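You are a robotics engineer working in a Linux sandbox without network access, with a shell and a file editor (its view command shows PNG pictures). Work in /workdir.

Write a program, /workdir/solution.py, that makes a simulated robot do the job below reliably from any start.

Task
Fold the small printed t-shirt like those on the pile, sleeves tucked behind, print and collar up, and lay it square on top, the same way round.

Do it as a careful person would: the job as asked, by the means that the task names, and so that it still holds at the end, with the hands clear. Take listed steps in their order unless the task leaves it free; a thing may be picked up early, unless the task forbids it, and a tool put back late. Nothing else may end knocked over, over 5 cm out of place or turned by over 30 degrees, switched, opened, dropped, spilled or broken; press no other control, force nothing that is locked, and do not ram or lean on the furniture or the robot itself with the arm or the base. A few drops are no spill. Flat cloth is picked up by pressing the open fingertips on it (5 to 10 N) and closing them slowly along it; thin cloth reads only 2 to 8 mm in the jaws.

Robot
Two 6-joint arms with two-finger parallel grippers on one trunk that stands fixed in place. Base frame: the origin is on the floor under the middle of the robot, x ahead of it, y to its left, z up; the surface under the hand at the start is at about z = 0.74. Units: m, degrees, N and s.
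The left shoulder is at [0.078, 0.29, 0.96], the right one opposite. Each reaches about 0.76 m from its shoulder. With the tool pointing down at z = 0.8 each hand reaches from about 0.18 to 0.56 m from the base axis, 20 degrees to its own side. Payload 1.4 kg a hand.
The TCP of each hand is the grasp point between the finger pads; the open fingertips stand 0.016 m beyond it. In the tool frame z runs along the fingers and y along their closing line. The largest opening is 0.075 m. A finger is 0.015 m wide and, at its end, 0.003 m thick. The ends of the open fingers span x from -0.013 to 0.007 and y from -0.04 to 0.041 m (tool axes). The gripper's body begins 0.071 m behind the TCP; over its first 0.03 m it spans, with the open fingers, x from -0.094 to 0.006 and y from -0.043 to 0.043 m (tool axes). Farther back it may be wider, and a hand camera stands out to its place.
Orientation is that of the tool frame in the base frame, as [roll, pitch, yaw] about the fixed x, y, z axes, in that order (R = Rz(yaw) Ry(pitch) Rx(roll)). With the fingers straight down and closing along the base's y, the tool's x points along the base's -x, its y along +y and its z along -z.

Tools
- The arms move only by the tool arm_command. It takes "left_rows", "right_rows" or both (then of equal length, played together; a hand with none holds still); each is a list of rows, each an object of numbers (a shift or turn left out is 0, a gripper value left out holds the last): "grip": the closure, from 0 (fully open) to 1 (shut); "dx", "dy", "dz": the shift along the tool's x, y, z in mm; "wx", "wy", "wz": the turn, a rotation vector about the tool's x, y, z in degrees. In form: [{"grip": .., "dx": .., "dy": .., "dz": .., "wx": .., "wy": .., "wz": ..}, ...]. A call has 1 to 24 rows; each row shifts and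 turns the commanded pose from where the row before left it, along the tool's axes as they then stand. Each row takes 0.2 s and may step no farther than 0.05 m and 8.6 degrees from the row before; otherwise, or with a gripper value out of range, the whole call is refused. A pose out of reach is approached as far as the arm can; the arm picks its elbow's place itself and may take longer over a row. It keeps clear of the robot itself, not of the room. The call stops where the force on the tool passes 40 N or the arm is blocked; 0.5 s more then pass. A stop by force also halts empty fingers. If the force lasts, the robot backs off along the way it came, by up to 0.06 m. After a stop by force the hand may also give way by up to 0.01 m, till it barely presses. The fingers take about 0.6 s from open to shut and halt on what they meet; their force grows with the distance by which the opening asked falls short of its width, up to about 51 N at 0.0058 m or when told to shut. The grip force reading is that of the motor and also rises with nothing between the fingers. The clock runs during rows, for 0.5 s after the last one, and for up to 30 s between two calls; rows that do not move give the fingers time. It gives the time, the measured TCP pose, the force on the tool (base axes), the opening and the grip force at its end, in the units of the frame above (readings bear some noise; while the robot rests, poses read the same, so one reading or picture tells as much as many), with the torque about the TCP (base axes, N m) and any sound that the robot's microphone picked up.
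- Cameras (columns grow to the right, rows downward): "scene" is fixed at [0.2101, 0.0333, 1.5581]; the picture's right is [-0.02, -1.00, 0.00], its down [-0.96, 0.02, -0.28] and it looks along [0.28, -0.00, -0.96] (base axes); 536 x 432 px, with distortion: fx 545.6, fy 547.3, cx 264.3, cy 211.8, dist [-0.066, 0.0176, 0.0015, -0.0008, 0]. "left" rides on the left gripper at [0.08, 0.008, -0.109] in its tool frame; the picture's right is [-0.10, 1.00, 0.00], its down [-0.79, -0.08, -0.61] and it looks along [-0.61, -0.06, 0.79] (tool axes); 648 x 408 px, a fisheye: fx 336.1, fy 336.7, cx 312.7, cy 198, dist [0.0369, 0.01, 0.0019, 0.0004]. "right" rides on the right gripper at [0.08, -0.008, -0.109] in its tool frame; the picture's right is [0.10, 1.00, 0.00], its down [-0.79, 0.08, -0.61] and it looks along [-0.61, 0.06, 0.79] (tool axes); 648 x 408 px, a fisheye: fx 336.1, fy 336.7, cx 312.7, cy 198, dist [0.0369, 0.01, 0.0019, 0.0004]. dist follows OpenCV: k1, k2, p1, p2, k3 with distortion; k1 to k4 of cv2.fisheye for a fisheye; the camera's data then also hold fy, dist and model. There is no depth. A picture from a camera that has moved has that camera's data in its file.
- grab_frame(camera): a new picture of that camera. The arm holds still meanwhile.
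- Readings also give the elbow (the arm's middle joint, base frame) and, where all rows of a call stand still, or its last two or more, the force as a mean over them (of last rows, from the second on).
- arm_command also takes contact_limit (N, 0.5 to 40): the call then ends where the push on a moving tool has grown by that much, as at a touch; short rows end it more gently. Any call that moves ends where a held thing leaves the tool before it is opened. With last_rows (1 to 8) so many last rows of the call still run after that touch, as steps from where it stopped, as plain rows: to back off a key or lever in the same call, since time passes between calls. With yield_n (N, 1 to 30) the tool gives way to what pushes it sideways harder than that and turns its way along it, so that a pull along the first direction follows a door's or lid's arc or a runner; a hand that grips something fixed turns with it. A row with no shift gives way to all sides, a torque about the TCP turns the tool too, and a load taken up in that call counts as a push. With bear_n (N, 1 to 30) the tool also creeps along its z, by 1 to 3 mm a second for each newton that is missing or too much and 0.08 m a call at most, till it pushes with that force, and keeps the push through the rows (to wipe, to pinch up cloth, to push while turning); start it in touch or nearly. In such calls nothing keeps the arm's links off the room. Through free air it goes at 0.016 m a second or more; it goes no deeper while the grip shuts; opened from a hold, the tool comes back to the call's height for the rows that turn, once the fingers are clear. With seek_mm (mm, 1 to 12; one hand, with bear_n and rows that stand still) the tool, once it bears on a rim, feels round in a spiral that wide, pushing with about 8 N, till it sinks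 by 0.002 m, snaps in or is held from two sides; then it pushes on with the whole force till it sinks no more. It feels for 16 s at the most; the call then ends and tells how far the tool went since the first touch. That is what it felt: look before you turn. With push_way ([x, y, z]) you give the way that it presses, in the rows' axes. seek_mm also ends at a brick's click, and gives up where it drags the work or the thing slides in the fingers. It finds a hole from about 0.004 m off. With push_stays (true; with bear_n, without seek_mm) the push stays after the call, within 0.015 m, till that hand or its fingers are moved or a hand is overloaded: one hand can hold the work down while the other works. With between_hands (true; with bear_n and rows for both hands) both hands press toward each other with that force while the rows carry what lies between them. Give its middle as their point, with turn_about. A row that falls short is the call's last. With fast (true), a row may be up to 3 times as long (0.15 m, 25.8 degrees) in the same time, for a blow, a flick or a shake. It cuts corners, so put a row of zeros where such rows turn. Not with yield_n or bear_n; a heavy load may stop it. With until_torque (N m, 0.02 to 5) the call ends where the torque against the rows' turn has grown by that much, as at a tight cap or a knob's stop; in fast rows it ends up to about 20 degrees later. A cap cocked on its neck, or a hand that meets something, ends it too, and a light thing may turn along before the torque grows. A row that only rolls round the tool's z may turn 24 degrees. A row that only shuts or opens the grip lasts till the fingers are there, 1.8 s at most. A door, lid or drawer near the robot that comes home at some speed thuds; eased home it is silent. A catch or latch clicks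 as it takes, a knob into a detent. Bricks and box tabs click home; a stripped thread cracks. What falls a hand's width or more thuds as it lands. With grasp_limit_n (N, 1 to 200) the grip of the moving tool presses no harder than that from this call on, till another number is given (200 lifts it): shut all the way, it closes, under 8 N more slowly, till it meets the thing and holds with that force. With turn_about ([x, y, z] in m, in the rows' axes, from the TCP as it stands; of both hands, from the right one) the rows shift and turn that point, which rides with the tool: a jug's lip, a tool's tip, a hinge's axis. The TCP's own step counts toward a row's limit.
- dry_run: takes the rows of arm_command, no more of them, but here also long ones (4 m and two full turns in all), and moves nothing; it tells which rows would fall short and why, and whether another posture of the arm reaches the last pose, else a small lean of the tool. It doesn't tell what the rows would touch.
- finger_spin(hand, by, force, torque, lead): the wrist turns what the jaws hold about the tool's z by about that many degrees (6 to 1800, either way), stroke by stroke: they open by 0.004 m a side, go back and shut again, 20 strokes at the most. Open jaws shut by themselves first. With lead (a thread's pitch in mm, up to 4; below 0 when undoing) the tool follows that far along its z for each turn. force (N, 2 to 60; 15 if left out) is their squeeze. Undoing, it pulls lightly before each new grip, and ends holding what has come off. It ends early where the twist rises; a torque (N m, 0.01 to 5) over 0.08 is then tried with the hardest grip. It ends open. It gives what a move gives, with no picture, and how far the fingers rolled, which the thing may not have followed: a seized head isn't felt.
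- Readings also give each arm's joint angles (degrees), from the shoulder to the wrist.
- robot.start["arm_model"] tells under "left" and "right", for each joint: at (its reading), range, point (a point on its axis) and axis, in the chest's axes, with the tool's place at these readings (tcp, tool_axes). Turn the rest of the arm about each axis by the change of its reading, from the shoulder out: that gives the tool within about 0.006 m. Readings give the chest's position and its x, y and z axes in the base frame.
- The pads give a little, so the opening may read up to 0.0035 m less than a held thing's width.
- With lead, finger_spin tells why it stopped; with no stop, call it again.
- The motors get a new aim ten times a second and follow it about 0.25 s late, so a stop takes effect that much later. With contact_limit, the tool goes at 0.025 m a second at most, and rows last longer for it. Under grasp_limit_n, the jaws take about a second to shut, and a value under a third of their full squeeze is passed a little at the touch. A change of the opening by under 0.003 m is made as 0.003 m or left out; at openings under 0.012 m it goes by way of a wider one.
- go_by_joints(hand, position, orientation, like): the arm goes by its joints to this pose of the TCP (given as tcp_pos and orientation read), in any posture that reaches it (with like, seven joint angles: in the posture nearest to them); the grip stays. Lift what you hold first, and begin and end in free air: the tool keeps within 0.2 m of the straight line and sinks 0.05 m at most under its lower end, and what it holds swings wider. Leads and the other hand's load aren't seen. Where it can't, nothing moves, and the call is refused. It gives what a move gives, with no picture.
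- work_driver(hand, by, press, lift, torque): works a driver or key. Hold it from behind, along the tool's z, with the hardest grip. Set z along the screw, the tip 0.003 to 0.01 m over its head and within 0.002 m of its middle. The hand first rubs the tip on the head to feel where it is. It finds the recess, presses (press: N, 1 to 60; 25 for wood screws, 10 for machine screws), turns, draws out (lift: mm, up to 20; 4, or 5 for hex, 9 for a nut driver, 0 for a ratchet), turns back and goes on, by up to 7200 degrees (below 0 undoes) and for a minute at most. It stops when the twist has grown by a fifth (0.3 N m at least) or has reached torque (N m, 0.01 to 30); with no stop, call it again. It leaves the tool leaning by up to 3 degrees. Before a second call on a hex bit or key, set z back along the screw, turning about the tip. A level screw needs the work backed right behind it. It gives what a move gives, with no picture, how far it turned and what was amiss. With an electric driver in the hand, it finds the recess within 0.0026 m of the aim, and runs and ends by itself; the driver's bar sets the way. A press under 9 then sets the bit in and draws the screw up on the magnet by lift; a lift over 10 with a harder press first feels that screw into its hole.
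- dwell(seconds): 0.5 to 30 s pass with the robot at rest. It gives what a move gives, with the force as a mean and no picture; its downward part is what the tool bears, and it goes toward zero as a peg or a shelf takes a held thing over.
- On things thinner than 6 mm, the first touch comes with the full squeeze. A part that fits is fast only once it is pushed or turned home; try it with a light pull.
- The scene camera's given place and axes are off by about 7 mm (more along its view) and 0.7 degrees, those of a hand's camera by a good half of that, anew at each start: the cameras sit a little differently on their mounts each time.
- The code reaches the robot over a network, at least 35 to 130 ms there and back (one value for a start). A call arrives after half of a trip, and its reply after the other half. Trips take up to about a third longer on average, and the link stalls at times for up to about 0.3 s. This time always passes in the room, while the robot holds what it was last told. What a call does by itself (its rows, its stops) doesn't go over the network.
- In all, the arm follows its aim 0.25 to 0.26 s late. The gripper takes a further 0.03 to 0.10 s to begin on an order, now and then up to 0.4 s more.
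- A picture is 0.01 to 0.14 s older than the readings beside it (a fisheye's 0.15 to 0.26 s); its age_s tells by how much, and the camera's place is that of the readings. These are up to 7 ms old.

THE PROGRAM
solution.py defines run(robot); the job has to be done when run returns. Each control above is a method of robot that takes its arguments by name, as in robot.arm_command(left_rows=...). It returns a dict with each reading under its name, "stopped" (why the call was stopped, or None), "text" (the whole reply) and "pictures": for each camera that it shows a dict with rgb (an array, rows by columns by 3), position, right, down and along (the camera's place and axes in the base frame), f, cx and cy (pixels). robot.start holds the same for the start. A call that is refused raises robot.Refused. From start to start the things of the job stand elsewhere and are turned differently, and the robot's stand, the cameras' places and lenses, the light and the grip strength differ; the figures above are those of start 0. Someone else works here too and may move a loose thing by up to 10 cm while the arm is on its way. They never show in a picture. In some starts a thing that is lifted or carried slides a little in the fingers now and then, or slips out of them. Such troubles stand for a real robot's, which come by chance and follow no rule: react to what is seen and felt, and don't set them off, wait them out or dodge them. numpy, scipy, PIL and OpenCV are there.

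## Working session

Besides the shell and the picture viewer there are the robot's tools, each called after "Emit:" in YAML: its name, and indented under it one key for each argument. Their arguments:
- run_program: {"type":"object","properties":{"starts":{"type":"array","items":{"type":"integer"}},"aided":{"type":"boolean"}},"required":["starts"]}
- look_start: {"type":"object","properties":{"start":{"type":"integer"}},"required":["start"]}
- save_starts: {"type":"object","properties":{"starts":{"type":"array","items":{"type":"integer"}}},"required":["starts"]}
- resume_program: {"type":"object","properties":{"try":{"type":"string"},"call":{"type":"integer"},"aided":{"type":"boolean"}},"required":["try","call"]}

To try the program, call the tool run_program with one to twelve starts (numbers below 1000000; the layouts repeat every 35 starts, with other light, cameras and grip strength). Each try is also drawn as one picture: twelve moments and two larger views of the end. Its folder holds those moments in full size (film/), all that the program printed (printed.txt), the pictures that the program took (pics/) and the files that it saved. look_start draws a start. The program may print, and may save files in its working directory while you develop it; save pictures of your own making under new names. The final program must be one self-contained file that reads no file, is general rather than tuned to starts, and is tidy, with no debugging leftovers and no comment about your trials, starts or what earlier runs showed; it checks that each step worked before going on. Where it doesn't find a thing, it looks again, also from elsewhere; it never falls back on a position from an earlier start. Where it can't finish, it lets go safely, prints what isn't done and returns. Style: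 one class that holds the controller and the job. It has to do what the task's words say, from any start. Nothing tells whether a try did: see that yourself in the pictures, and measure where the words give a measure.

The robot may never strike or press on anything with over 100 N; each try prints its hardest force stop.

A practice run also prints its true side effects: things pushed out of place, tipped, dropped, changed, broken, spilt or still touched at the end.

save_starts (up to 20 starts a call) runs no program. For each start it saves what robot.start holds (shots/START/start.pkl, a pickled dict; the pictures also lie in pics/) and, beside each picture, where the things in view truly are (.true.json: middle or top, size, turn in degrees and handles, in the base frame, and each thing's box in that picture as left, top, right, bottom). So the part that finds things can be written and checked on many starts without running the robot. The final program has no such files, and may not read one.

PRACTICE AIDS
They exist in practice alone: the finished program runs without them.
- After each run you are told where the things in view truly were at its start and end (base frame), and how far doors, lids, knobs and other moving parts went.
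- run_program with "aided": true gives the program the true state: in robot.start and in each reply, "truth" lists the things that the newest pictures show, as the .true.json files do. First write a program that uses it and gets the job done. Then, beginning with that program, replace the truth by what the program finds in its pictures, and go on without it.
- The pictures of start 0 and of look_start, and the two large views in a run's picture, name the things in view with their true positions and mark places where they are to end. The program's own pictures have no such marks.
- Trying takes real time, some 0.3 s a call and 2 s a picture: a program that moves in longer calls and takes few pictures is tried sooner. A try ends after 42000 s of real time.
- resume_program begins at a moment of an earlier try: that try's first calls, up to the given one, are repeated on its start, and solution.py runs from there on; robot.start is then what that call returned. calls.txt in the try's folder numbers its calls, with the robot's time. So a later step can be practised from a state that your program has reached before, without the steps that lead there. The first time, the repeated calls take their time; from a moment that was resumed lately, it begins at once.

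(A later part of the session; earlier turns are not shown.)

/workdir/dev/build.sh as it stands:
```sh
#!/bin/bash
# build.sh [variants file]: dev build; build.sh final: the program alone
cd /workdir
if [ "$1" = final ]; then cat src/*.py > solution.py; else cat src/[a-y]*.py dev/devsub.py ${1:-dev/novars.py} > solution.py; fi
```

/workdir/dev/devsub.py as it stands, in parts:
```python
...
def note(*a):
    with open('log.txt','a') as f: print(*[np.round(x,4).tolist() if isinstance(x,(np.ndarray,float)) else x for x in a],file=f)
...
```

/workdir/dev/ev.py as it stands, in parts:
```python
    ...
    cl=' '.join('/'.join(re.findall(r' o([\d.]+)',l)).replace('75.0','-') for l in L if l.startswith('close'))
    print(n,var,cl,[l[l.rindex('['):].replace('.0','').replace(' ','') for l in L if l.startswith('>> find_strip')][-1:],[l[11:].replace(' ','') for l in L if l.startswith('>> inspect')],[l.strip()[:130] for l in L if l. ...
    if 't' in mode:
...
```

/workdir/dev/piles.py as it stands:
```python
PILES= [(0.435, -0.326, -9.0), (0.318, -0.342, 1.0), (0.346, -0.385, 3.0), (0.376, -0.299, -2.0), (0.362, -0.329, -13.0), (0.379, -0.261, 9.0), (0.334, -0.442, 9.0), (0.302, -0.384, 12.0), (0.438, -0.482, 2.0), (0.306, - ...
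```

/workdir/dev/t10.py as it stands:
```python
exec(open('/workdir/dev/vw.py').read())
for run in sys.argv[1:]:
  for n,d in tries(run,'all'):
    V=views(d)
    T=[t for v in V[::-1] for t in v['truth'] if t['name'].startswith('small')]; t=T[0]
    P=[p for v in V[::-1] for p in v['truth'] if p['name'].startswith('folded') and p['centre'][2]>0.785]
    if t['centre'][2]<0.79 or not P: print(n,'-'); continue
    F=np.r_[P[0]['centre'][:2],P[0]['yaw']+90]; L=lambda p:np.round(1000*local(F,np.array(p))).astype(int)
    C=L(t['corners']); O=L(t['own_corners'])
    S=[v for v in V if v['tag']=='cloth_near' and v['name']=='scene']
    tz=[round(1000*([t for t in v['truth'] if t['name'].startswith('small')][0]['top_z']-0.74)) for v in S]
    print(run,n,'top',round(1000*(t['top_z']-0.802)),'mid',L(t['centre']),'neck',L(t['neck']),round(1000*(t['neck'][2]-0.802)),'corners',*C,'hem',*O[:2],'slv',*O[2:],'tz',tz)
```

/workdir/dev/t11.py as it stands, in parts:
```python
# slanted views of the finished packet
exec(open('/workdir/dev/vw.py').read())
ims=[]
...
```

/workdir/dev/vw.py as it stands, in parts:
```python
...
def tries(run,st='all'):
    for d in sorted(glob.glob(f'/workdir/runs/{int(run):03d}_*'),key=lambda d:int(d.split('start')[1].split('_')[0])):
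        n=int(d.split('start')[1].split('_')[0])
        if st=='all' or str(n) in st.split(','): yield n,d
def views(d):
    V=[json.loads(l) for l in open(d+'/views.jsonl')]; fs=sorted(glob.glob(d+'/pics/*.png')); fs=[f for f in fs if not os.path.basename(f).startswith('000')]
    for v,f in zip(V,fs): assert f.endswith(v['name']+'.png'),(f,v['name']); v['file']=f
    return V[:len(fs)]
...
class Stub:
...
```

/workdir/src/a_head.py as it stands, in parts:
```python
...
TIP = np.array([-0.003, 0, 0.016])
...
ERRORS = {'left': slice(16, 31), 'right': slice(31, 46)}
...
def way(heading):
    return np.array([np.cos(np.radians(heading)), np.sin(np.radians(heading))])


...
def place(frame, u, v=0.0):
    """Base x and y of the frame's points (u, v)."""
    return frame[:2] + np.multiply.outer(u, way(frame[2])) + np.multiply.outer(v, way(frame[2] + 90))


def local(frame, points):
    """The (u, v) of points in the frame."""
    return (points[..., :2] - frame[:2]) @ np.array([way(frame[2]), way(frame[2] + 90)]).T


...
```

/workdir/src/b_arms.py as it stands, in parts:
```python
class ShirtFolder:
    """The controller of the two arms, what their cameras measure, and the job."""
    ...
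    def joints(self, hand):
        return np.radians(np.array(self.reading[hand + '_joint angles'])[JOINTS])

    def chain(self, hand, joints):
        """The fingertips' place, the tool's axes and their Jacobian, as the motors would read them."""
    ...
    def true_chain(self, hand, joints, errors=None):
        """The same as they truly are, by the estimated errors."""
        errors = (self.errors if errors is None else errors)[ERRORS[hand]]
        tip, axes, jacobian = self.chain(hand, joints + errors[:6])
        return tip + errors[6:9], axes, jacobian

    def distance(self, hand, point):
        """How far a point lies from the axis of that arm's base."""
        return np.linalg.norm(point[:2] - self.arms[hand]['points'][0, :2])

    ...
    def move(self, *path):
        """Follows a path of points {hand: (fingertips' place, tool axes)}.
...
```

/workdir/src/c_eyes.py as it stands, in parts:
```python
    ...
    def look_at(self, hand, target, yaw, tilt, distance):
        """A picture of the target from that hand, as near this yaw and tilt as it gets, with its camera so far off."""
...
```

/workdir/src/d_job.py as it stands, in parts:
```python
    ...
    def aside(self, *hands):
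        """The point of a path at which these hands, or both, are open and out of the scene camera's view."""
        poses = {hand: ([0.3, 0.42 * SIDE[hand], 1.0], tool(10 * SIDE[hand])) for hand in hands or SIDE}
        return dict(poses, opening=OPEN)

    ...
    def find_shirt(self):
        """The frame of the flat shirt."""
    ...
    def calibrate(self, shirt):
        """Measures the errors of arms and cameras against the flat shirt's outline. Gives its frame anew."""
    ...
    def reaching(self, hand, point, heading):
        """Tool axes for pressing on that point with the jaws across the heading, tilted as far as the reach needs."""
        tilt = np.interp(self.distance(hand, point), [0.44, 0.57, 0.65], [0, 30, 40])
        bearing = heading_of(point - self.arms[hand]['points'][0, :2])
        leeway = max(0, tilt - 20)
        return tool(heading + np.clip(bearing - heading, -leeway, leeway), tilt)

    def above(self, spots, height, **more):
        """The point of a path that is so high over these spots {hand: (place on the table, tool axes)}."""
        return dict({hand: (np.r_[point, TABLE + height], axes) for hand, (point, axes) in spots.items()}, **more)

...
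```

```bash
cd /workdir; for d in runs/019_start*; do echo -n "$d: "; grep TOP $d/log.txt | awk '{printf "%s %s/%s; ",$2,$3,$4}'; echo; done; grep -v "^ *\(File\|~\|\^\|self\|try\|raise\|strip\|return\)" runs/019_start22/log.txt | cut -c1-160 | sed -n '/find_tucked/,$p' | head -8; python3 - <<'E'
import json
for l in open('/workdir/runs/019_start22/rec.jsonl').read().split('\n')[-9:-1]:
    r=json.loads(l); print(r['tag'],r['t'],r['right']['q'],r['right']['F'],[round(x,3) for x in r['right']['g']])
E
python3 dev/t10.py 019;  python3 dev/ev.py 019 all f | cut -c1-200
```

```text
runs/019_start1: before 45/18; spread 45/18; spread 40/16; spread 38/15; 
runs/019_start14: before 43/17; pat 40/16; pat 39/14; pat 34/13; 
runs/019_start22: 
runs/019_start24: before 46/18; spread 44/17; spread 36/15; spread 36/14; 
runs/019_start25: before 45/18; pat 42/17; pat 39/16; pat 37/15; 
runs/019_start26: before 37/17; spread 37/16; spread 35/15; spread 35/14; 
runs/019_start29: before 44/19; pat 41/16; pat 37/15; pat 36/15; 
runs/019_start3: before 46/18; pat 42/17; pat 38/15; pat 38/15; 
runs/019_start32: before 40/18; spread 40/17; spread 37/16; spread 36/15; 
runs/019_start34: before 38/16; pat 37/15; pat 34/14; pat 34/13; 
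runs/019_start4: before 43/18; spread 43/17; spread 38/16; spread 39/15; 
runs/019_start6: before 39/16; pat 38/14; pat 38/14; pat 34/13; 
>> find_tucked [0.2227, 0.0283, -14.5434]
tuck       t=111.4 r=1152 n14 | 0.287 0.171 0.876 e(3 -4 -4) Fz0 o74.9 | 0.621 -0.044 0.886 e(6 12 6) Fz-0 o74.9
press_on   t=113.7 r=1175 n8 | 0.267 0.102 0.743 e(2 -5 1) Fz7 o47.7 | 0.634 0.019 0.752 e(2 7 10) Fz1 o48.0
press_on   t=115.5 r=1229 n3 | 0.268 0.103 0.743 e(0 0 0) Fz5 o47.7 | 0.632 0.017 0.755 e(0 0 0) Fz1 o48.0
      ! stopped in row 3 (right hand): the arm was blocked; the commanded pose is now the measured one
SAY put_back ^   File "solution.py", line 386, in send     raise Trouble(self.reading['stopped']) <run_path>.Trouble: stopped in row 3 (right hand): the arm was
put_back   t=116.7 r=1263 n3 | 0.259 0.114 0.760 e(-7 7 -2) Fz-2 o47.7 | 0.630 0.010 0.747 e(-2 -2 -15) Fz-2 o48.0
release    t=118.3 r=1292 n1 | 0.257 0.116 0.761 e(-8 9 -1) Fz-2 o21.4 | 0.632 0.011 0.755 e(0 -1 -7) Fz-1 o21.1
tuck 111.4 [26.0, 65.9, 0.0, 31.3, 49.3, 100.7, 17.3] [-3.4, -1.6, -0.2] [0.614, -0.056, 0.88]
press_on 113.7 [29.4, 82.6, 0.0, 31.2, 27.5, 98.2, 19.9] [-0.3, -0.8, 1.1] [0.632, 0.012, 0.742]
press_on 115.5 [30.2, 79.4, 0.0, 37.7, 23.3, 101.2, 19.0] [1.5, -0.1, 0.7] [0.632, 0.017, 0.755]
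put_back 116.7 [30.3, 82.1, 0.0, 32.7, 27.9, 103.1, 18.0] [0.8, 0.5, -2.2] [0.632, 0.012, 0.762]
release 118.3 [30.4, 81.1, 0.0, 33.5, 27.2, 103.5, 17.9] [3.1, 1.8, -0.7] [0.632, 0.012, 0.762]
release 122.7 [-21.4, 3.2, 0.0, 94.5, 80.0, 87.5, -10.5] [1.1, -0.2, 0.5] [0.3, -0.42, 1.0]
tuck 126.5 [25.6, 61.0, 0.0, 40.2, 45.2, 100.8, 17.4] [-2.8, -1.7, -1.1] [0.613, -0.055, 0.88]
press_on 129.3 [29.7, 83.5, 0.0, 28.4, 28.9, 98.6, 19.8] [1.9, 1.1, -0.7] [0.636, 0.022, 0.757]
019 1 top 38 mid [-8 -5] neck [102 -19] 2 corners [-104  -76] [  90 -104] [100  87] [-100   82] hem [62 24] [ 82 -49] slv [ 26 -16] [41  0] tz [25, 29, 29]
019 3 top 38 mid [-12   2] neck [99 -2] 2 corners [-106   83] [-103  -84] [ 91 -87] [ 81 111] hem [44 50] [ 82 -57] slv [30  9] [ 58 -18] tz [21, 28, 28]
019 4 top 39 mid [-5  2] neck [116 -12] 4 corners [-95 -90] [129 -66] [ 93 100] [-99  77] hem [37 55] [ 83 -17] slv [16 31] [75  6] tz [22, 25, 25]
019 6 top 34 mid [-12  -2] neck [ 98 -22] 2 corners [-103   90] [-118  -79] [ 89 -99] [94 96] hem [71 25] [ 75 -76] slv [ 30 -18] [ 59 -22] tz [24, 25, 25]
019 14 top 34 mid [-11   0] neck [108   8] 2 corners [-104   86] [-114  -80] [  92 -101] [102  98] hem [62 14] [ 59 -39] slv [62 -8] [ 21 -15] tz [27, 27, 27]
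22 -
019 24 top 36 mid [-21  -1] neck [ 87 -27] 2 corners [-114  -85] [ 84 -97] [ 77 105] [-113   85] hem [56 26] [ 70 -53] slv [ 9 17] [56 -8] tz [22, 29, 29]
019 25 top 37 mid [-12   4] neck [102  16] 6 corners [-104   87] [-106  -80] [ 92 -82] [ 88 107] hem [56 14] [ 68 -16] slv [65 22] [40  9] tz [29, 28, 28]
019 26 top 35 mid [-13   5] neck [94 10] 2 corners [-110   82] [-103  -88] [ 98 -76] [ 74 117] hem [41 73] [ 88 -54] slv [31 10] [ 58 -14] tz [33, 26, 26]
019 29 top 36 mid [-5  9] neck [103  11] 3 corners [-96 -84] [110 -69] [ 93 107] [-102   87] hem [57 40] [ 75 -30] slv [44 10] [70 -9] tz [26, 25, 25]
019 32 top 36 mid [-12   1] neck [ 94 -15] 3 corners [-104   87] [-107  -93] [101 -82] [ 84 101] hem [66 15] [ 82 -35] slv [14 16] [ 63 -25] tz [24, 23, 23]
019 34 top 34 mid [-10   5] neck [102  -8] 2 corners [-106   91] [-107  -75] [ 86 -95] [ 96 105] hem [63 20] [ 86 -53] slv [22 22] [ 63 -18] tz [24, 26, 26]
1 {MODE:spread} 2.7/- 2.7/3.5 4.0/3.0 5.0/5.7 ['[164,165,168,172,172,172]'] ['[][0.0066,-0.0116,-7.1858,0.0]', '[][0.006,-0.0163,-7.9868,0.0]'] []
3 {} 3.0/- 2.9/3.2 3.0/3.0 5.4/5.6 ['[177,174,173,173,174,176]'] ['[][0.004,-0.0042,-11.6806,0.0044]', '[][-0.0004,-0.0057,-10.1578,0.0038]'] []
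4 {MODE:spread} 3.4/74.9 3.4/3.4 3.1/3.4 6.0/5.7 ['[168,173,175,178,176,180]'] ['[][0.0152,-0.0113,-0.5546,0.004]', '[][0.0162,-0.0145,-3.4057,0.0025]'] []
6 {} 2.9/75.1 2.9/2.9 2.9/3.2 4.9/4.9 ['[180,176,179,181,174,175]'] ['[][0.0051,-0.0146,-10.2361,0.0]', '[][0.0009,-0.0125,-11.1003,0.0021]'] []
14 {} 74.9/3.1 3.1/3.1 3.1/3.1 5.2/4.4 ['[171,173,177,178,175,179]'] ['[][0.0102,0.0076,-1.919,0.003]', '[][0.0078,0.008,-3.6198,0.0047]'] []
22 {MODE:spread} 2.9/74.9 2.9/3.5 [] [] ['! stopped in row 3 (right hand): the arm was blocked; the commanded pose is now the measured one', 'SAY put_back ^   File "solution.py", line 386, in send    
24 {MODE:spread} 2.8/- 2.8/3.4 3.1/3.1 5.0/4.5 ['[178,176,180,179,176,173]'] ['[][-0.003,-0.0139,-8.1998,0.0031]', '[][-0.0071,-0.0204,-11.0575,0.004]'] []
25 {} 75.1/2.9 3.5/2.9 3.2/4.9 5.5/5.5 ['[168,168,171,173,171,177]'] ['[][0.0115,0.0081,1.7438,0.0]', '[][0.0052,0.01,0.966,0.0]'] []
26 {MODE:spread} 2.9/75.1 2.9/2.9 3.2/2.9 3.8/5.8 4.9/5.8 ['[182,180,177,175,171,170]'] ['[][-0.0033,0.01,7.3437,0.0191]', '[][-0.0019,0.0009,4.0876,0.015]'] []
29 {} 3.2/75.2 2.8/3.2 2.8/3.2 5.2/5.2 ['[178,180,179,177,176,175]'] ['[][0.0152,-0.0045,1.9454,0.0065]', '[][0.0106,-0.0039,0.7818,0.0061]'] []
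32 {MODE:spread} 3.1/- 2.8/3.7 2.8/3.1 4.7/5.6 ['[183,182,186,183,179,176]'] ['[][0.0031,-0.0103,-5.5959,0.0]', '[][-0.0006,-0.0142,-5.7066,0.0]'] []
34 {} 4.1/75.1 3.7/3.7 4.4/3.3 4.4/5.9 ['[168,166,170,173,171,173]'] ['[][0.0049,-0.0019,-9.0914,0.0002]', '[][0.0027,-0.0028,-8.4313,0.0014]'] []
```

View /workdir/dev/sheet.png

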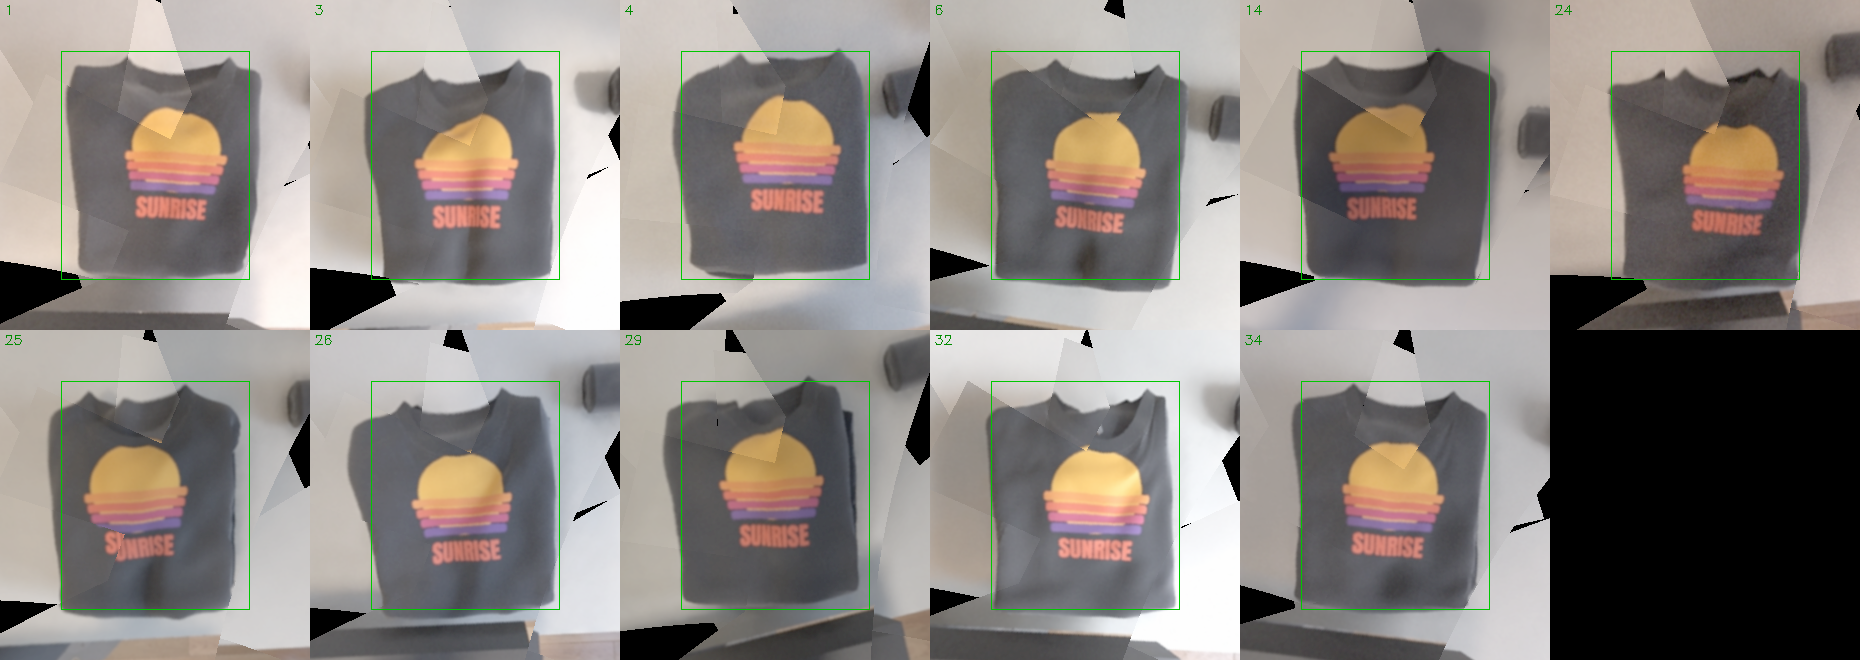

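```bash
cd /workdir; cat > dev/t12.py <<'E'
# strip geometry by the scene view and the truth
exec(open('/workdir/dev/vw.py').read())
for run in sys.argv[1:]:
  for n,d in tries(run,'all'):
    V=views(d); L=open(d+'/log.txt').read().split('\n'); J=ShirtFolder(Stub(n))
    ft=[np.array(eval(l[l.index('['):])) for l in L if l.startswith('>> find_tucked')]
    fs=[np.array(eval(l[l.index('['):l.index(']')+1])) for l in L if l.startswith('>> find_strip')]
    S=[v for v in V if v['tag']=='cloth_near' and v['name']=='scene']
    if not ft: continue
    J.errors=np.array(S[0]['errors']); side=np.sign(ft[0][2]); far='left' if side>0 else 'right'
    T=[[t for t in v['truth'] if t['name'].startswith('small')][0] for v in S]
    o=f"{run} {n:3d} {far[0]} F{ft[0]} d{J.distance(far,place(ft[0],0.4,-side*0.087)):.3f} base{np.round(1000*J.errors[ERRORS[far]][6:9])} wrist{np.degrees(J.errors[ERRORS[far]][3]):.1f}"
    o+=f" neck1 {np.round(1000*local(ft[0],np.array(T[0]['neck']))*[1,side]-[434,0])}"
    if fs:
        o+=f" strip-plan {np.round(1000*local(ft[0],fs[0])*[1,side])} {side*(fs[0][2]-ft[0][2]):.1f} neck2 {np.round(1000*local(fs[0],np.array(T[1]['neck']))*[1,side]-[434,0])}"
    print(o)
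E
python3 dev/t12.py 018 019
```

```text
018   0 r F[  0.22    0.001 -16.563] d0.629 base[-12.   3.   3.] wrist-2.4 neck1 [-4.  6.] strip-plan [  3. -36.] 2.6 neck2 [-16.   2.]
018   8 l F[ 0.215  0.009 15.996] d0.622 base[  9. -16.  -5.] wrist3.4 neck1 [3. 6.] strip-plan [  7. -34.] 2.5 neck2 [-7. -1.]
018   9 r F[  0.219  -0.003 -18.146] d0.621 base[13. -1. -2.] wrist2.9 neck1 [-7. -4.] strip-plan [  8. -29.] 1.1 neck2 [-12.  -5.]
018  10 l F[ 0.223  0.017 17.787] d0.620 base[-9. -8.  3.] wrist-0.4 neck1 [3. 3.] strip-plan [  1. -34.] 2.1 neck2 [-7. -1.]
018  11 l F[ 0.225  0.038 18.074] d0.613 base[ 6. -6. -4.] wrist1.9 neck1 [-5. -5.] strip-plan [  2. -34.] 0.9 neck2 [-11. -10.]
018  13 r F[  0.228   0.005 -19.001] d0.629 base[19.  5. -4.] wrist4.9 neck1 [-7. -4.] strip-plan [ -1. -28.] 1.9 neck2 [-11.  -9.]
018  15 r F[  0.224  -0.028 -20.229] d0.609 base[ 1. -5.  0.] wrist-0.1 neck1 [-5.  1.] strip-plan [  7. -26.] 0.4 neck2 [-10.  -2.]
018  19 r F[  0.224  -0.023 -19.017] d0.614 base[ 2.  2. -0.] wrist0.5 neck1 [-6.  1.] strip-plan [  4. -30.] 1.4 neck2 [-12.  -2.]
018  20 l F[ 0.22   0.045 17.209] d0.609 base[-11.  -0.  -0.] wrist-2.9 neck1 [-2.  0.] strip-plan [  4. -27.] 0.9 neck2 [-12.  -1.]
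018  21 r F[  0.233  -0.024 -21.958] d0.612 base[6. 1. 1.] wrist1.4 neck1 [-11.  14.] strip-plan [  0. -26.] 0.3 neck2 [-14.   9.]
018  22 r F[  0.225   0.031 -13.841] d0.657 base[-31.  -4.   6.] wrist-6.4 neck1 [-16.  12.]
018  23 l F[ 0.218  0.041 15.22 ] d0.615 base[12. -8. -1.] wrist3.4 neck1 [-6. 10.] strip-plan [  1. -37.] 1.7 neck2 [-8.  9.]
019   1 r F[  0.224  -0.006 -16.669] d0.629 base[-8. -7.  3.] wrist-1.9 neck1 [-10.  -1.] strip-plan [ -0. -38.] 2.7 neck2 [-15.  -6.]
019   3 r F[  0.225   0.003 -19.53 ] d0.624 base[ 1.  6. -1.] wrist0.8 neck1 [-9.  1.] strip-plan [  1. -35.] 2.3 neck2 [-11.  -6.]
019   4 r F[  0.216  -0.007 -16.21 ] d0.623 base[-7.  6. -1.] wrist-1.4 neck1 [-6. 10.] strip-plan [  6. -30.] 0.3 neck2 [-10.  11.]
019   6 r F[  0.224  -0.044 -18.076] d0.610 base[6. 4. 1.] wrist1.6 neck1 [-9.  6.] strip-plan [  0. -31.] 1.6 neck2 [-9.  8.]
019  14 l F[ 0.216  0.006 16.868] d0.622 base[-8. -2. -1.] wrist-1.1 neck1 [-5. -1.] strip-plan [  3. -30.] 0.6 neck2 [-10.  -0.]
019  22 r F[  0.223   0.028 -14.543] d0.651 base[-32.  -4.   7.] wrist-6.9 neck1 [-16.  13.]
019  24 r F[  0.23    0.017 -20.196] d0.632 base[-19.  -7.   4.] wrist-4.2 neck1 [-15.   5.] strip-plan [ -1. -27.] 0.6 neck2 [-16.   4.]
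019  25 l F[ 0.225  0.036 16.022] d0.621 base[-14.   7.   1.] wrist-3.3 neck1 [-9.  1.] strip-plan [ -0. -42.] 2.7 neck2 [-13.  -4.]
019  26 r F[  0.225  -0.004 -18.937] d0.623 base[ 7.  2. -0.] wrist1.7 neck1 [-12.   9.] strip-plan [  0. -34.] 2.5 neck2 [-11.   3.]
019  29 r F[  0.229  -0.002 -19.792] d0.625 base[ 8.  3. -1.] wrist1.5 neck1 [-10.  12.] strip-plan [ -1. -31.] 0.9 neck2 [-9. 14.]
019  32 r F[  0.229  -0.012 -19.55 ] d0.621 base[15.  8. -3.] wrist3.9 neck1 [-7.  7.] strip-plan [ -2. -25.] 0.8 neck2 [-8. 10.]
019  34 r F[  0.219  -0.029 -16.973] d0.615 base[5. 7. 0.] wrist1.6 neck1 [-8.  2.] strip-plan [  0. -35.] 1.8 neck2 [-9. -0.]
```

```bash
cd /workdir; cat > dev/v4.py <<'E'
def JOB(s):
    s.move(s.aside()); shirt=s.calibrate(s.find_shirt())
    note('ERR',np.round(np.degrees(s.errors[ERRORS['right']][:6]),1),np.round(1000*s.errors[ERRORS['right']][6:9]))
    b=s.arms['right']['points'][0,:2]
    def st(tag):
        R=s.reading; h='right'; tip,ax,_=s.true_chain(h,s.joints(h))
        note('ST',tag,'plan',np.round(np.degrees(s.posture[h]),1),'is',np.round(np.degrees(s.joints(h)),1),'lag',np.round(1000*(s.commanded[h][0]-R['right_tcp_pos'])),'model',np.round(1000*(s.chain(h,s.joints(h))[0]-s.chain(h,s.joints(h))[1]@TIP-R['right_tcp_pos'])),'z',round(tip[2],3),'tilt',round(np.degrees(np.arccos(-ax[2,2]))),R['right_force'],R['right_torque'])
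    for d in (0.6,0.625,0.64,0.655):
        p=b+d*way(29); spots={'right':(p,s.reaching('right',p,-14))}
        try:
            s.move(s.above(spots,0.1,opening=0.048)); st('over')
            s.move(s.above(spots,0.02,step=0.02)); st('20')
            s.move(s.above(spots,0,step=0.008)); st('0')
            if d>0.63:
                s.look_at('left',np.r_[p-0.05*way(10),0.77],-50,45,0.25)
            s.move(s.above(spots,0,press=7,rows=3)); st('press')
        except Trouble as e: st('stop')
        s.move(s.above(spots,0.05)); s.move(s.aside('left'))
    s.move(s.aside())
VARS={}
E
dev/build.sh dev/v4.py
```

```text
(no output)
```

Emit:
run_program:
  starts: [22]
  aided: true

```text
start 22: the program ran to its end; ended at 95 s after 61 calls; force stops 0; side effects: none; picture: runs/020_start22/film.png
truly, at the start (base frame, m): small printed t-shirt middle [0.535, 0.067, 0.742], its own corners (two of the hem, then the upper outer ends) [[0.305, 0.235, 0.742], [0.302, -0.098, 0.742], [0.648, -0.186, 0.743], [0.652, 0.318, 0.743]], the middle of its top edge [0.738, 0.066, 0.742], 100% lying open; folded printed t-shirt middle [0.472, -0.33, 0.792], turned -94.0 degrees; folded printed t-shirt middle [0.475, -0.339, 0.771], turned -93.0 degrees; folded printed t-shirt middle [0.48, -0.336, 0.75], turned -96.0 degrees
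truly, at the end (base frame, m): small printed t-shirt middle [0.53, 0.059, 0.742], its own corners (two of the hem, then the upper outer ends) [[0.307, 0.236, 0.742], [0.3, -0.097, 0.742], [0.637, -0.189, 0.742], [0.662, 0.3, 0.742]], the middle of its top edge [0.724, 0.041, 0.742], 100% lying open; folded printed t-shirt middle [0.472, -0.33, 0.792], turned -94.0 degrees; folded printed t-shirt middle [0.475, -0.339, 0.771], turned -93.0 degrees; folded printed t-shirt middle [0.48, -0.336, 0.75], turned -96.0 degrees; banded t-shirt roll middle [0.472, -0.548, 0.76], turned -89.0 degrees
truly, parts that move: brown carton left bottom flap turns from 90 (shut) to 0 (open) degrees: 0 at the start, 0 to 0 on the way, 0 at the end
```

```bash
cd /workdir; grep "^ST\|^ERR\|!" runs/020_start22/log.txt | cut -c1-260; ls runs/020_start22/pics | tail -6
```

```text
ERR [0.3, -0.1, -0.1, -7.2, 1.8, -0.2] [-32.0, -5.0, 8.0]
ST over plan [30.9, 67.0, 37.0, 48.7, 104.7, 26.1] is [30.5, 65.7, 36.8, 48.5, 104.5, 26.8] lag [4.0, 6.0, -15.0] model [-0.0, -0.0, -1.0] z 0.857 tilt 39 [1.5, 0.4, 1.0] [0.03, 0.04, -0.03]
ST 20 plan [30.9, 75.4, 37.4, 42.2, 104.8, 26.6] is [30.9, 74.4, 37.3, 40.8, 105.3, 27.7] lag [-2.0, 0.0, -17.0] model [0.0, 0.0, -0.0] z 0.777 tilt 38 [0.1, -0.4, 0.6] [0.0, 0.07, 0.03]
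ST 0 plan [30.9, 77.6, 37.5, 40.2, 104.8, 26.7] is [30.9, 76.6, 37.0, 38.7, 105.3, 27.7] lag [-5.0, -1.0, -19.0] model [-0.0, 0.0, 0.0] z 0.759 tilt 39 [0.2, -0.2, 1.8] [-0.04, 0.05, 0.05]
ST press plan [30.9, 77.6, 37.5, 40.2, 104.8, 26.7] is [30.9, 76.1, 38.8, 38.6, 105.4, 27.5] lag [-53.0, -19.0, -61.0] model [0.0, -0.0, -0.0] z 0.753 tilt 38 [-2.3, -2.3, 9.7] [-0.24, -0.11, 0.05]
ST over plan [30.9, 68.7, 36.5, 41.5, 104.2, 22.0] is [30.9, 68.9, 38.6, 39.0, 103.6, 21.8] lag [7.0, 9.0, 26.0] model [0.0, -0.0, 1.0] z 0.831 tilt 43 [2.0, 1.3, 0.7] [-0.01, 0.04, -0.04]
ST 20 plan [30.9, 77.1, 36.9, 34.8, 104.2, 22.5] is [31.0, 77.0, 36.3, 34.4, 103.5, 21.4] lag [-2.0, 4.0, -13.0] model [-0.0, 0.0, 0.0] z 0.767 tilt 42 [0.4, 0.1, 0.3] [-0.05, 0.01, -0.02]
ST 0 plan [30.9, 79.3, 36.9, 32.6, 104.2, 22.5] is [30.9, 78.9, 35.7, 31.7, 103.4, 21.4] lag [-8.0, 0.0, -22.0] model [0.0, -0.0, -0.0] z 0.756 tilt 43 [0.7, 0.0, 1.3] [-0.04, 0.04, -0.01]
      ! stopped in row 3 (right hand): the arm was blocked; the commanded pose is now the measured one
ST stop plan [30.9, 78.6, 36.5, 31.2, 103.6, 21.4] is [30.9, 78.6, 36.5, 31.2, 103.6, 21.4] lag [0.0, 0.0, 0.0] model [0.0, -0.0, -0.0] z 0.756 tilt 43 [2.1, 0.9, 2.7] [-0.05, 0.0, -0.07]
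ST over plan [30.8, 69.9, 36.2, 37.0, 103.6, 19.6] is [30.9, 69.8, 37.1, 38.2, 103.1, 18.9] lag [8.0, 9.0, 19.0] model [0.0, -1.0, -0.0] z 0.833 tilt 44 [0.9, 0.7, -0.8] [-0.01, 0.03, -0.01]
ST 20 plan [30.8, 78.3, 36.5, 30.1, 103.6, 20.0] is [31.0, 78.3, 34.9, 30.5, 103.1, 18.9] lag [-2.0, 3.0, -15.0] model [0.0, -0.0, -0.0] z 0.771 tilt 46 [0.1, 0.4, 0.5] [0.01, 0.03, -0.01]
ST 0 plan [30.5, 80.7, 35.9, 28.5, 102.5, 20.0] is [30.8, 80.2, 34.5, 27.8, 102.1, 18.9] lag [-2.0, 0.0, -16.0] model [1.0, -0.0, 1.0] z 0.759 tilt 47 [-0.4, -1.0, 1.1] [-0.05, 0.07, 0.01]
      ! stopped in row 4 (right hand): the arm was blocked; the commanded pose is now the measured one
ST stop plan [30.8, 79.0, 37.3, 26.1, 101.9, 18.7] is [30.8, 79.0, 37.3, 26.1, 101.9, 18.7] lag [0.0, 0.0, 0.0] model [0.0, 0.0, 1.0] z 0.758 tilt 47 [1.7, 1.2, 2.0] [-0.04, 0.01, -0.01]
ST over plan [30.7, 71.2, 35.7, 32.4, 103.0, 17.8] is [30.8, 73.4, 31.3, 35.6, 103.7, 16.9] lag [4.0, 4.0, 18.0] model [0.0, -0.0, -0.0] z 0.84 tilt 49 [2.7, 2.0, 0.8] [0.0, 0.07, -0.02]
ST 20 plan [30.7, 79.8, 35.8, 25.2, 102.9, 18.1] is [30.8, 78.5, 35.4, 24.9, 103.6, 16.6] lag [-0.0, 3.0, -18.0] model [-0.0, 0.0, -0.0] z 0.781 tilt 50 [0.4, 0.1, 1.1] [-0.05, 0.01, -0.01]
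ST 0 plan [29.2, 83.0, 32.6, 26.4, 97.7, 19.3] is [29.2, 82.2, 31.6, 27.7, 97.8, 19.1] lag [-10.0, -3.0, -21.0] model [0.0, -1.0, -0.0] z 0.755 tilt 47 [0.3, -0.5, 1.2] [0.0, -0.02, 0.03]
ST press plan [29.2, 83.0, 32.6, 26.4, 97.7, 19.3] is [29.1, 80.0, 35.8, 24.7, 97.6, 19.4] lag [-46.0, -22.0, -71.0] model [-0.0, -0.0, -1.0] z 0.759 tilt 48 [-5.6, -1.9, 9.8] [-0.19, -0.18, -0.06]
038_right.json
038_right.png
061_left.json
061_left.png
071_left.json
071_left.png
```

```bash
cd /workdir; python3 - <<'E'
import cv2,numpy as np
LUT=(255*(np.arange(256)/255)**0.55).astype('u1')
cv2.imwrite('dev/sheet.png',np.hstack([cv2.resize(LUT[cv2.imread(f'runs/020_start22/pics/{k}_left.png')],None,fx=1.4,fy=1.4)[::-1,::-1] for k in('061','071')]))
E
grep -n "blocked" -B3 runs/011_start111/log.txt runs/013_start14/log.txt runs/013_start3/log.txt runs/013_start38/log.txt runs/013_start24/log.txt| cut -c1-190
```

```text
runs/011_start111/log.txt-1-3
runs/011_start111/log.txt-2-press   t=5.1 r=75 | 0.281 0.099 0.743 e(1 -1 1) Fz5 o47.8 g0 | 0.603 0.099 0.758 e(4 2 16) Fz4 o48.1 g0
runs/011_start111/log.txt:3:      ! stopped in row 19 (right hand): the arm was blocked; the commanded pose is now the measured one
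--
runs/013_start14/log.txt-4-close   t=7.2 r=166 | 0.295 0.421 1.000 e(-5 1 0) Fz-1 o74.9 g0 | 0.325 0.021 0.744 e(-1 2 2) Fz13 o3.1 g59
runs/013_start14/log.txt-5-lean    t=10.3 r=292 | 0.644 0.081 0.881 e(1 1 1) Fz-1 o74.9 g0 | 0.326 0.019 0.747 e(0 0 -5) Fz-2 o3.1 g59
runs/013_start14/log.txt-6-press   t=13.7 r=413 | 0.639 -0.002 0.746 e(0 -2 4) Fz2 o48.1 g0 | 0.325 0.019 0.746 e(-1 0 -6) Fz1 o3.1 g60
runs/013_start14/log.txt:7:      ! stopped in row 11 (left hand): the arm was blocked; the commanded pose is now the measured one
--
runs/013_start3/log.txt-4-close   t=6.6 r=142 | 0.290 -0.014 0.743 e(2 -7 1) Fz10 o3.2 g42 | 0.291 -0.424 0.998 e(-9 -4 -2) Fz-1 o75.0 g0
runs/013_start3/log.txt-5-lean    t=9.9 r=294 | 0.289 -0.009 0.749 e(1 -2 -3) Fz-1 o3.0 g41 | 0.640 -0.066 0.884 e(5 2 4) Fz-0 o75.0 g0
runs/013_start3/log.txt-6-press   t=13.2 r=413 | 0.289 -0.009 0.749 e(0 -2 -3) Fz1 o3.0 g41 | 0.633 0.016 0.752 e(2 5 10) Fz2 o48.0 g0
runs/013_start3/log.txt:7:      ! stopped in row 11 (right hand): the arm was blocked; the commanded pose is now the measured one
--
runs/013_start38/log.txt-4-close   t=7.3 r=154 | 0.289 -0.015 0.743 e(0 -9 1) Fz12 o3.3 g51 | 0.293 -0.420 1.000 e(-7 0 0) Fz-2 o74.9 g0
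runs/013_start38/log.txt-5-lean    t=10.4 r=282 | 0.290 -0.007 0.749 e(1 -1 -3) Fz-1 o3.0 g51 | 0.636 -0.067 0.882 e(1 0 2) Fz-2 o74.9 g0
runs/013_start38/log.txt-6-press   t=13.8 r=372 | 0.289 -0.008 0.748 e(1 -2 -4) Fz0 o3.0 g52 | 0.633 0.017 0.752 e(2 4 10) Fz4 o47.9 g0
runs/013_start38/log.txt:7:      ! stopped in row 11 (right hand): the arm was blocked; the commanded pose is now the measured one
--
runs/013_start24/log.txt-19-lay     t=42.4 r=1057 | 0.298 0.074 0.758 e(6 0 -2) Fz1 o2.8 g56 | 0.627 -0.063 0.763 e(1 5 3) Fz1 o3.1 g57
runs/013_start24/log.txt-20-grip    t=43.6 r=1093 | 0.298 0.072 0.758 e(6 -2 -2) Fz1 o22.7 g0 | 0.619 -0.068 0.731 e(-7 0 -29) Fz-2 o22.1 g0
runs/013_start24/log.txt-21-aside   t=48.3 r=1146 | 0.295 0.419 0.999 e(-5 -1 -1) Fz1 o22.7 g0 | 0.289 -0.415 0.993 e(-11 5 -7) Fz-1 o22.1 g0
runs/013_start24/log.txt:22:      ! stopped in row 17 (right hand): the arm was blocked; the commanded pose is now the measured one
```

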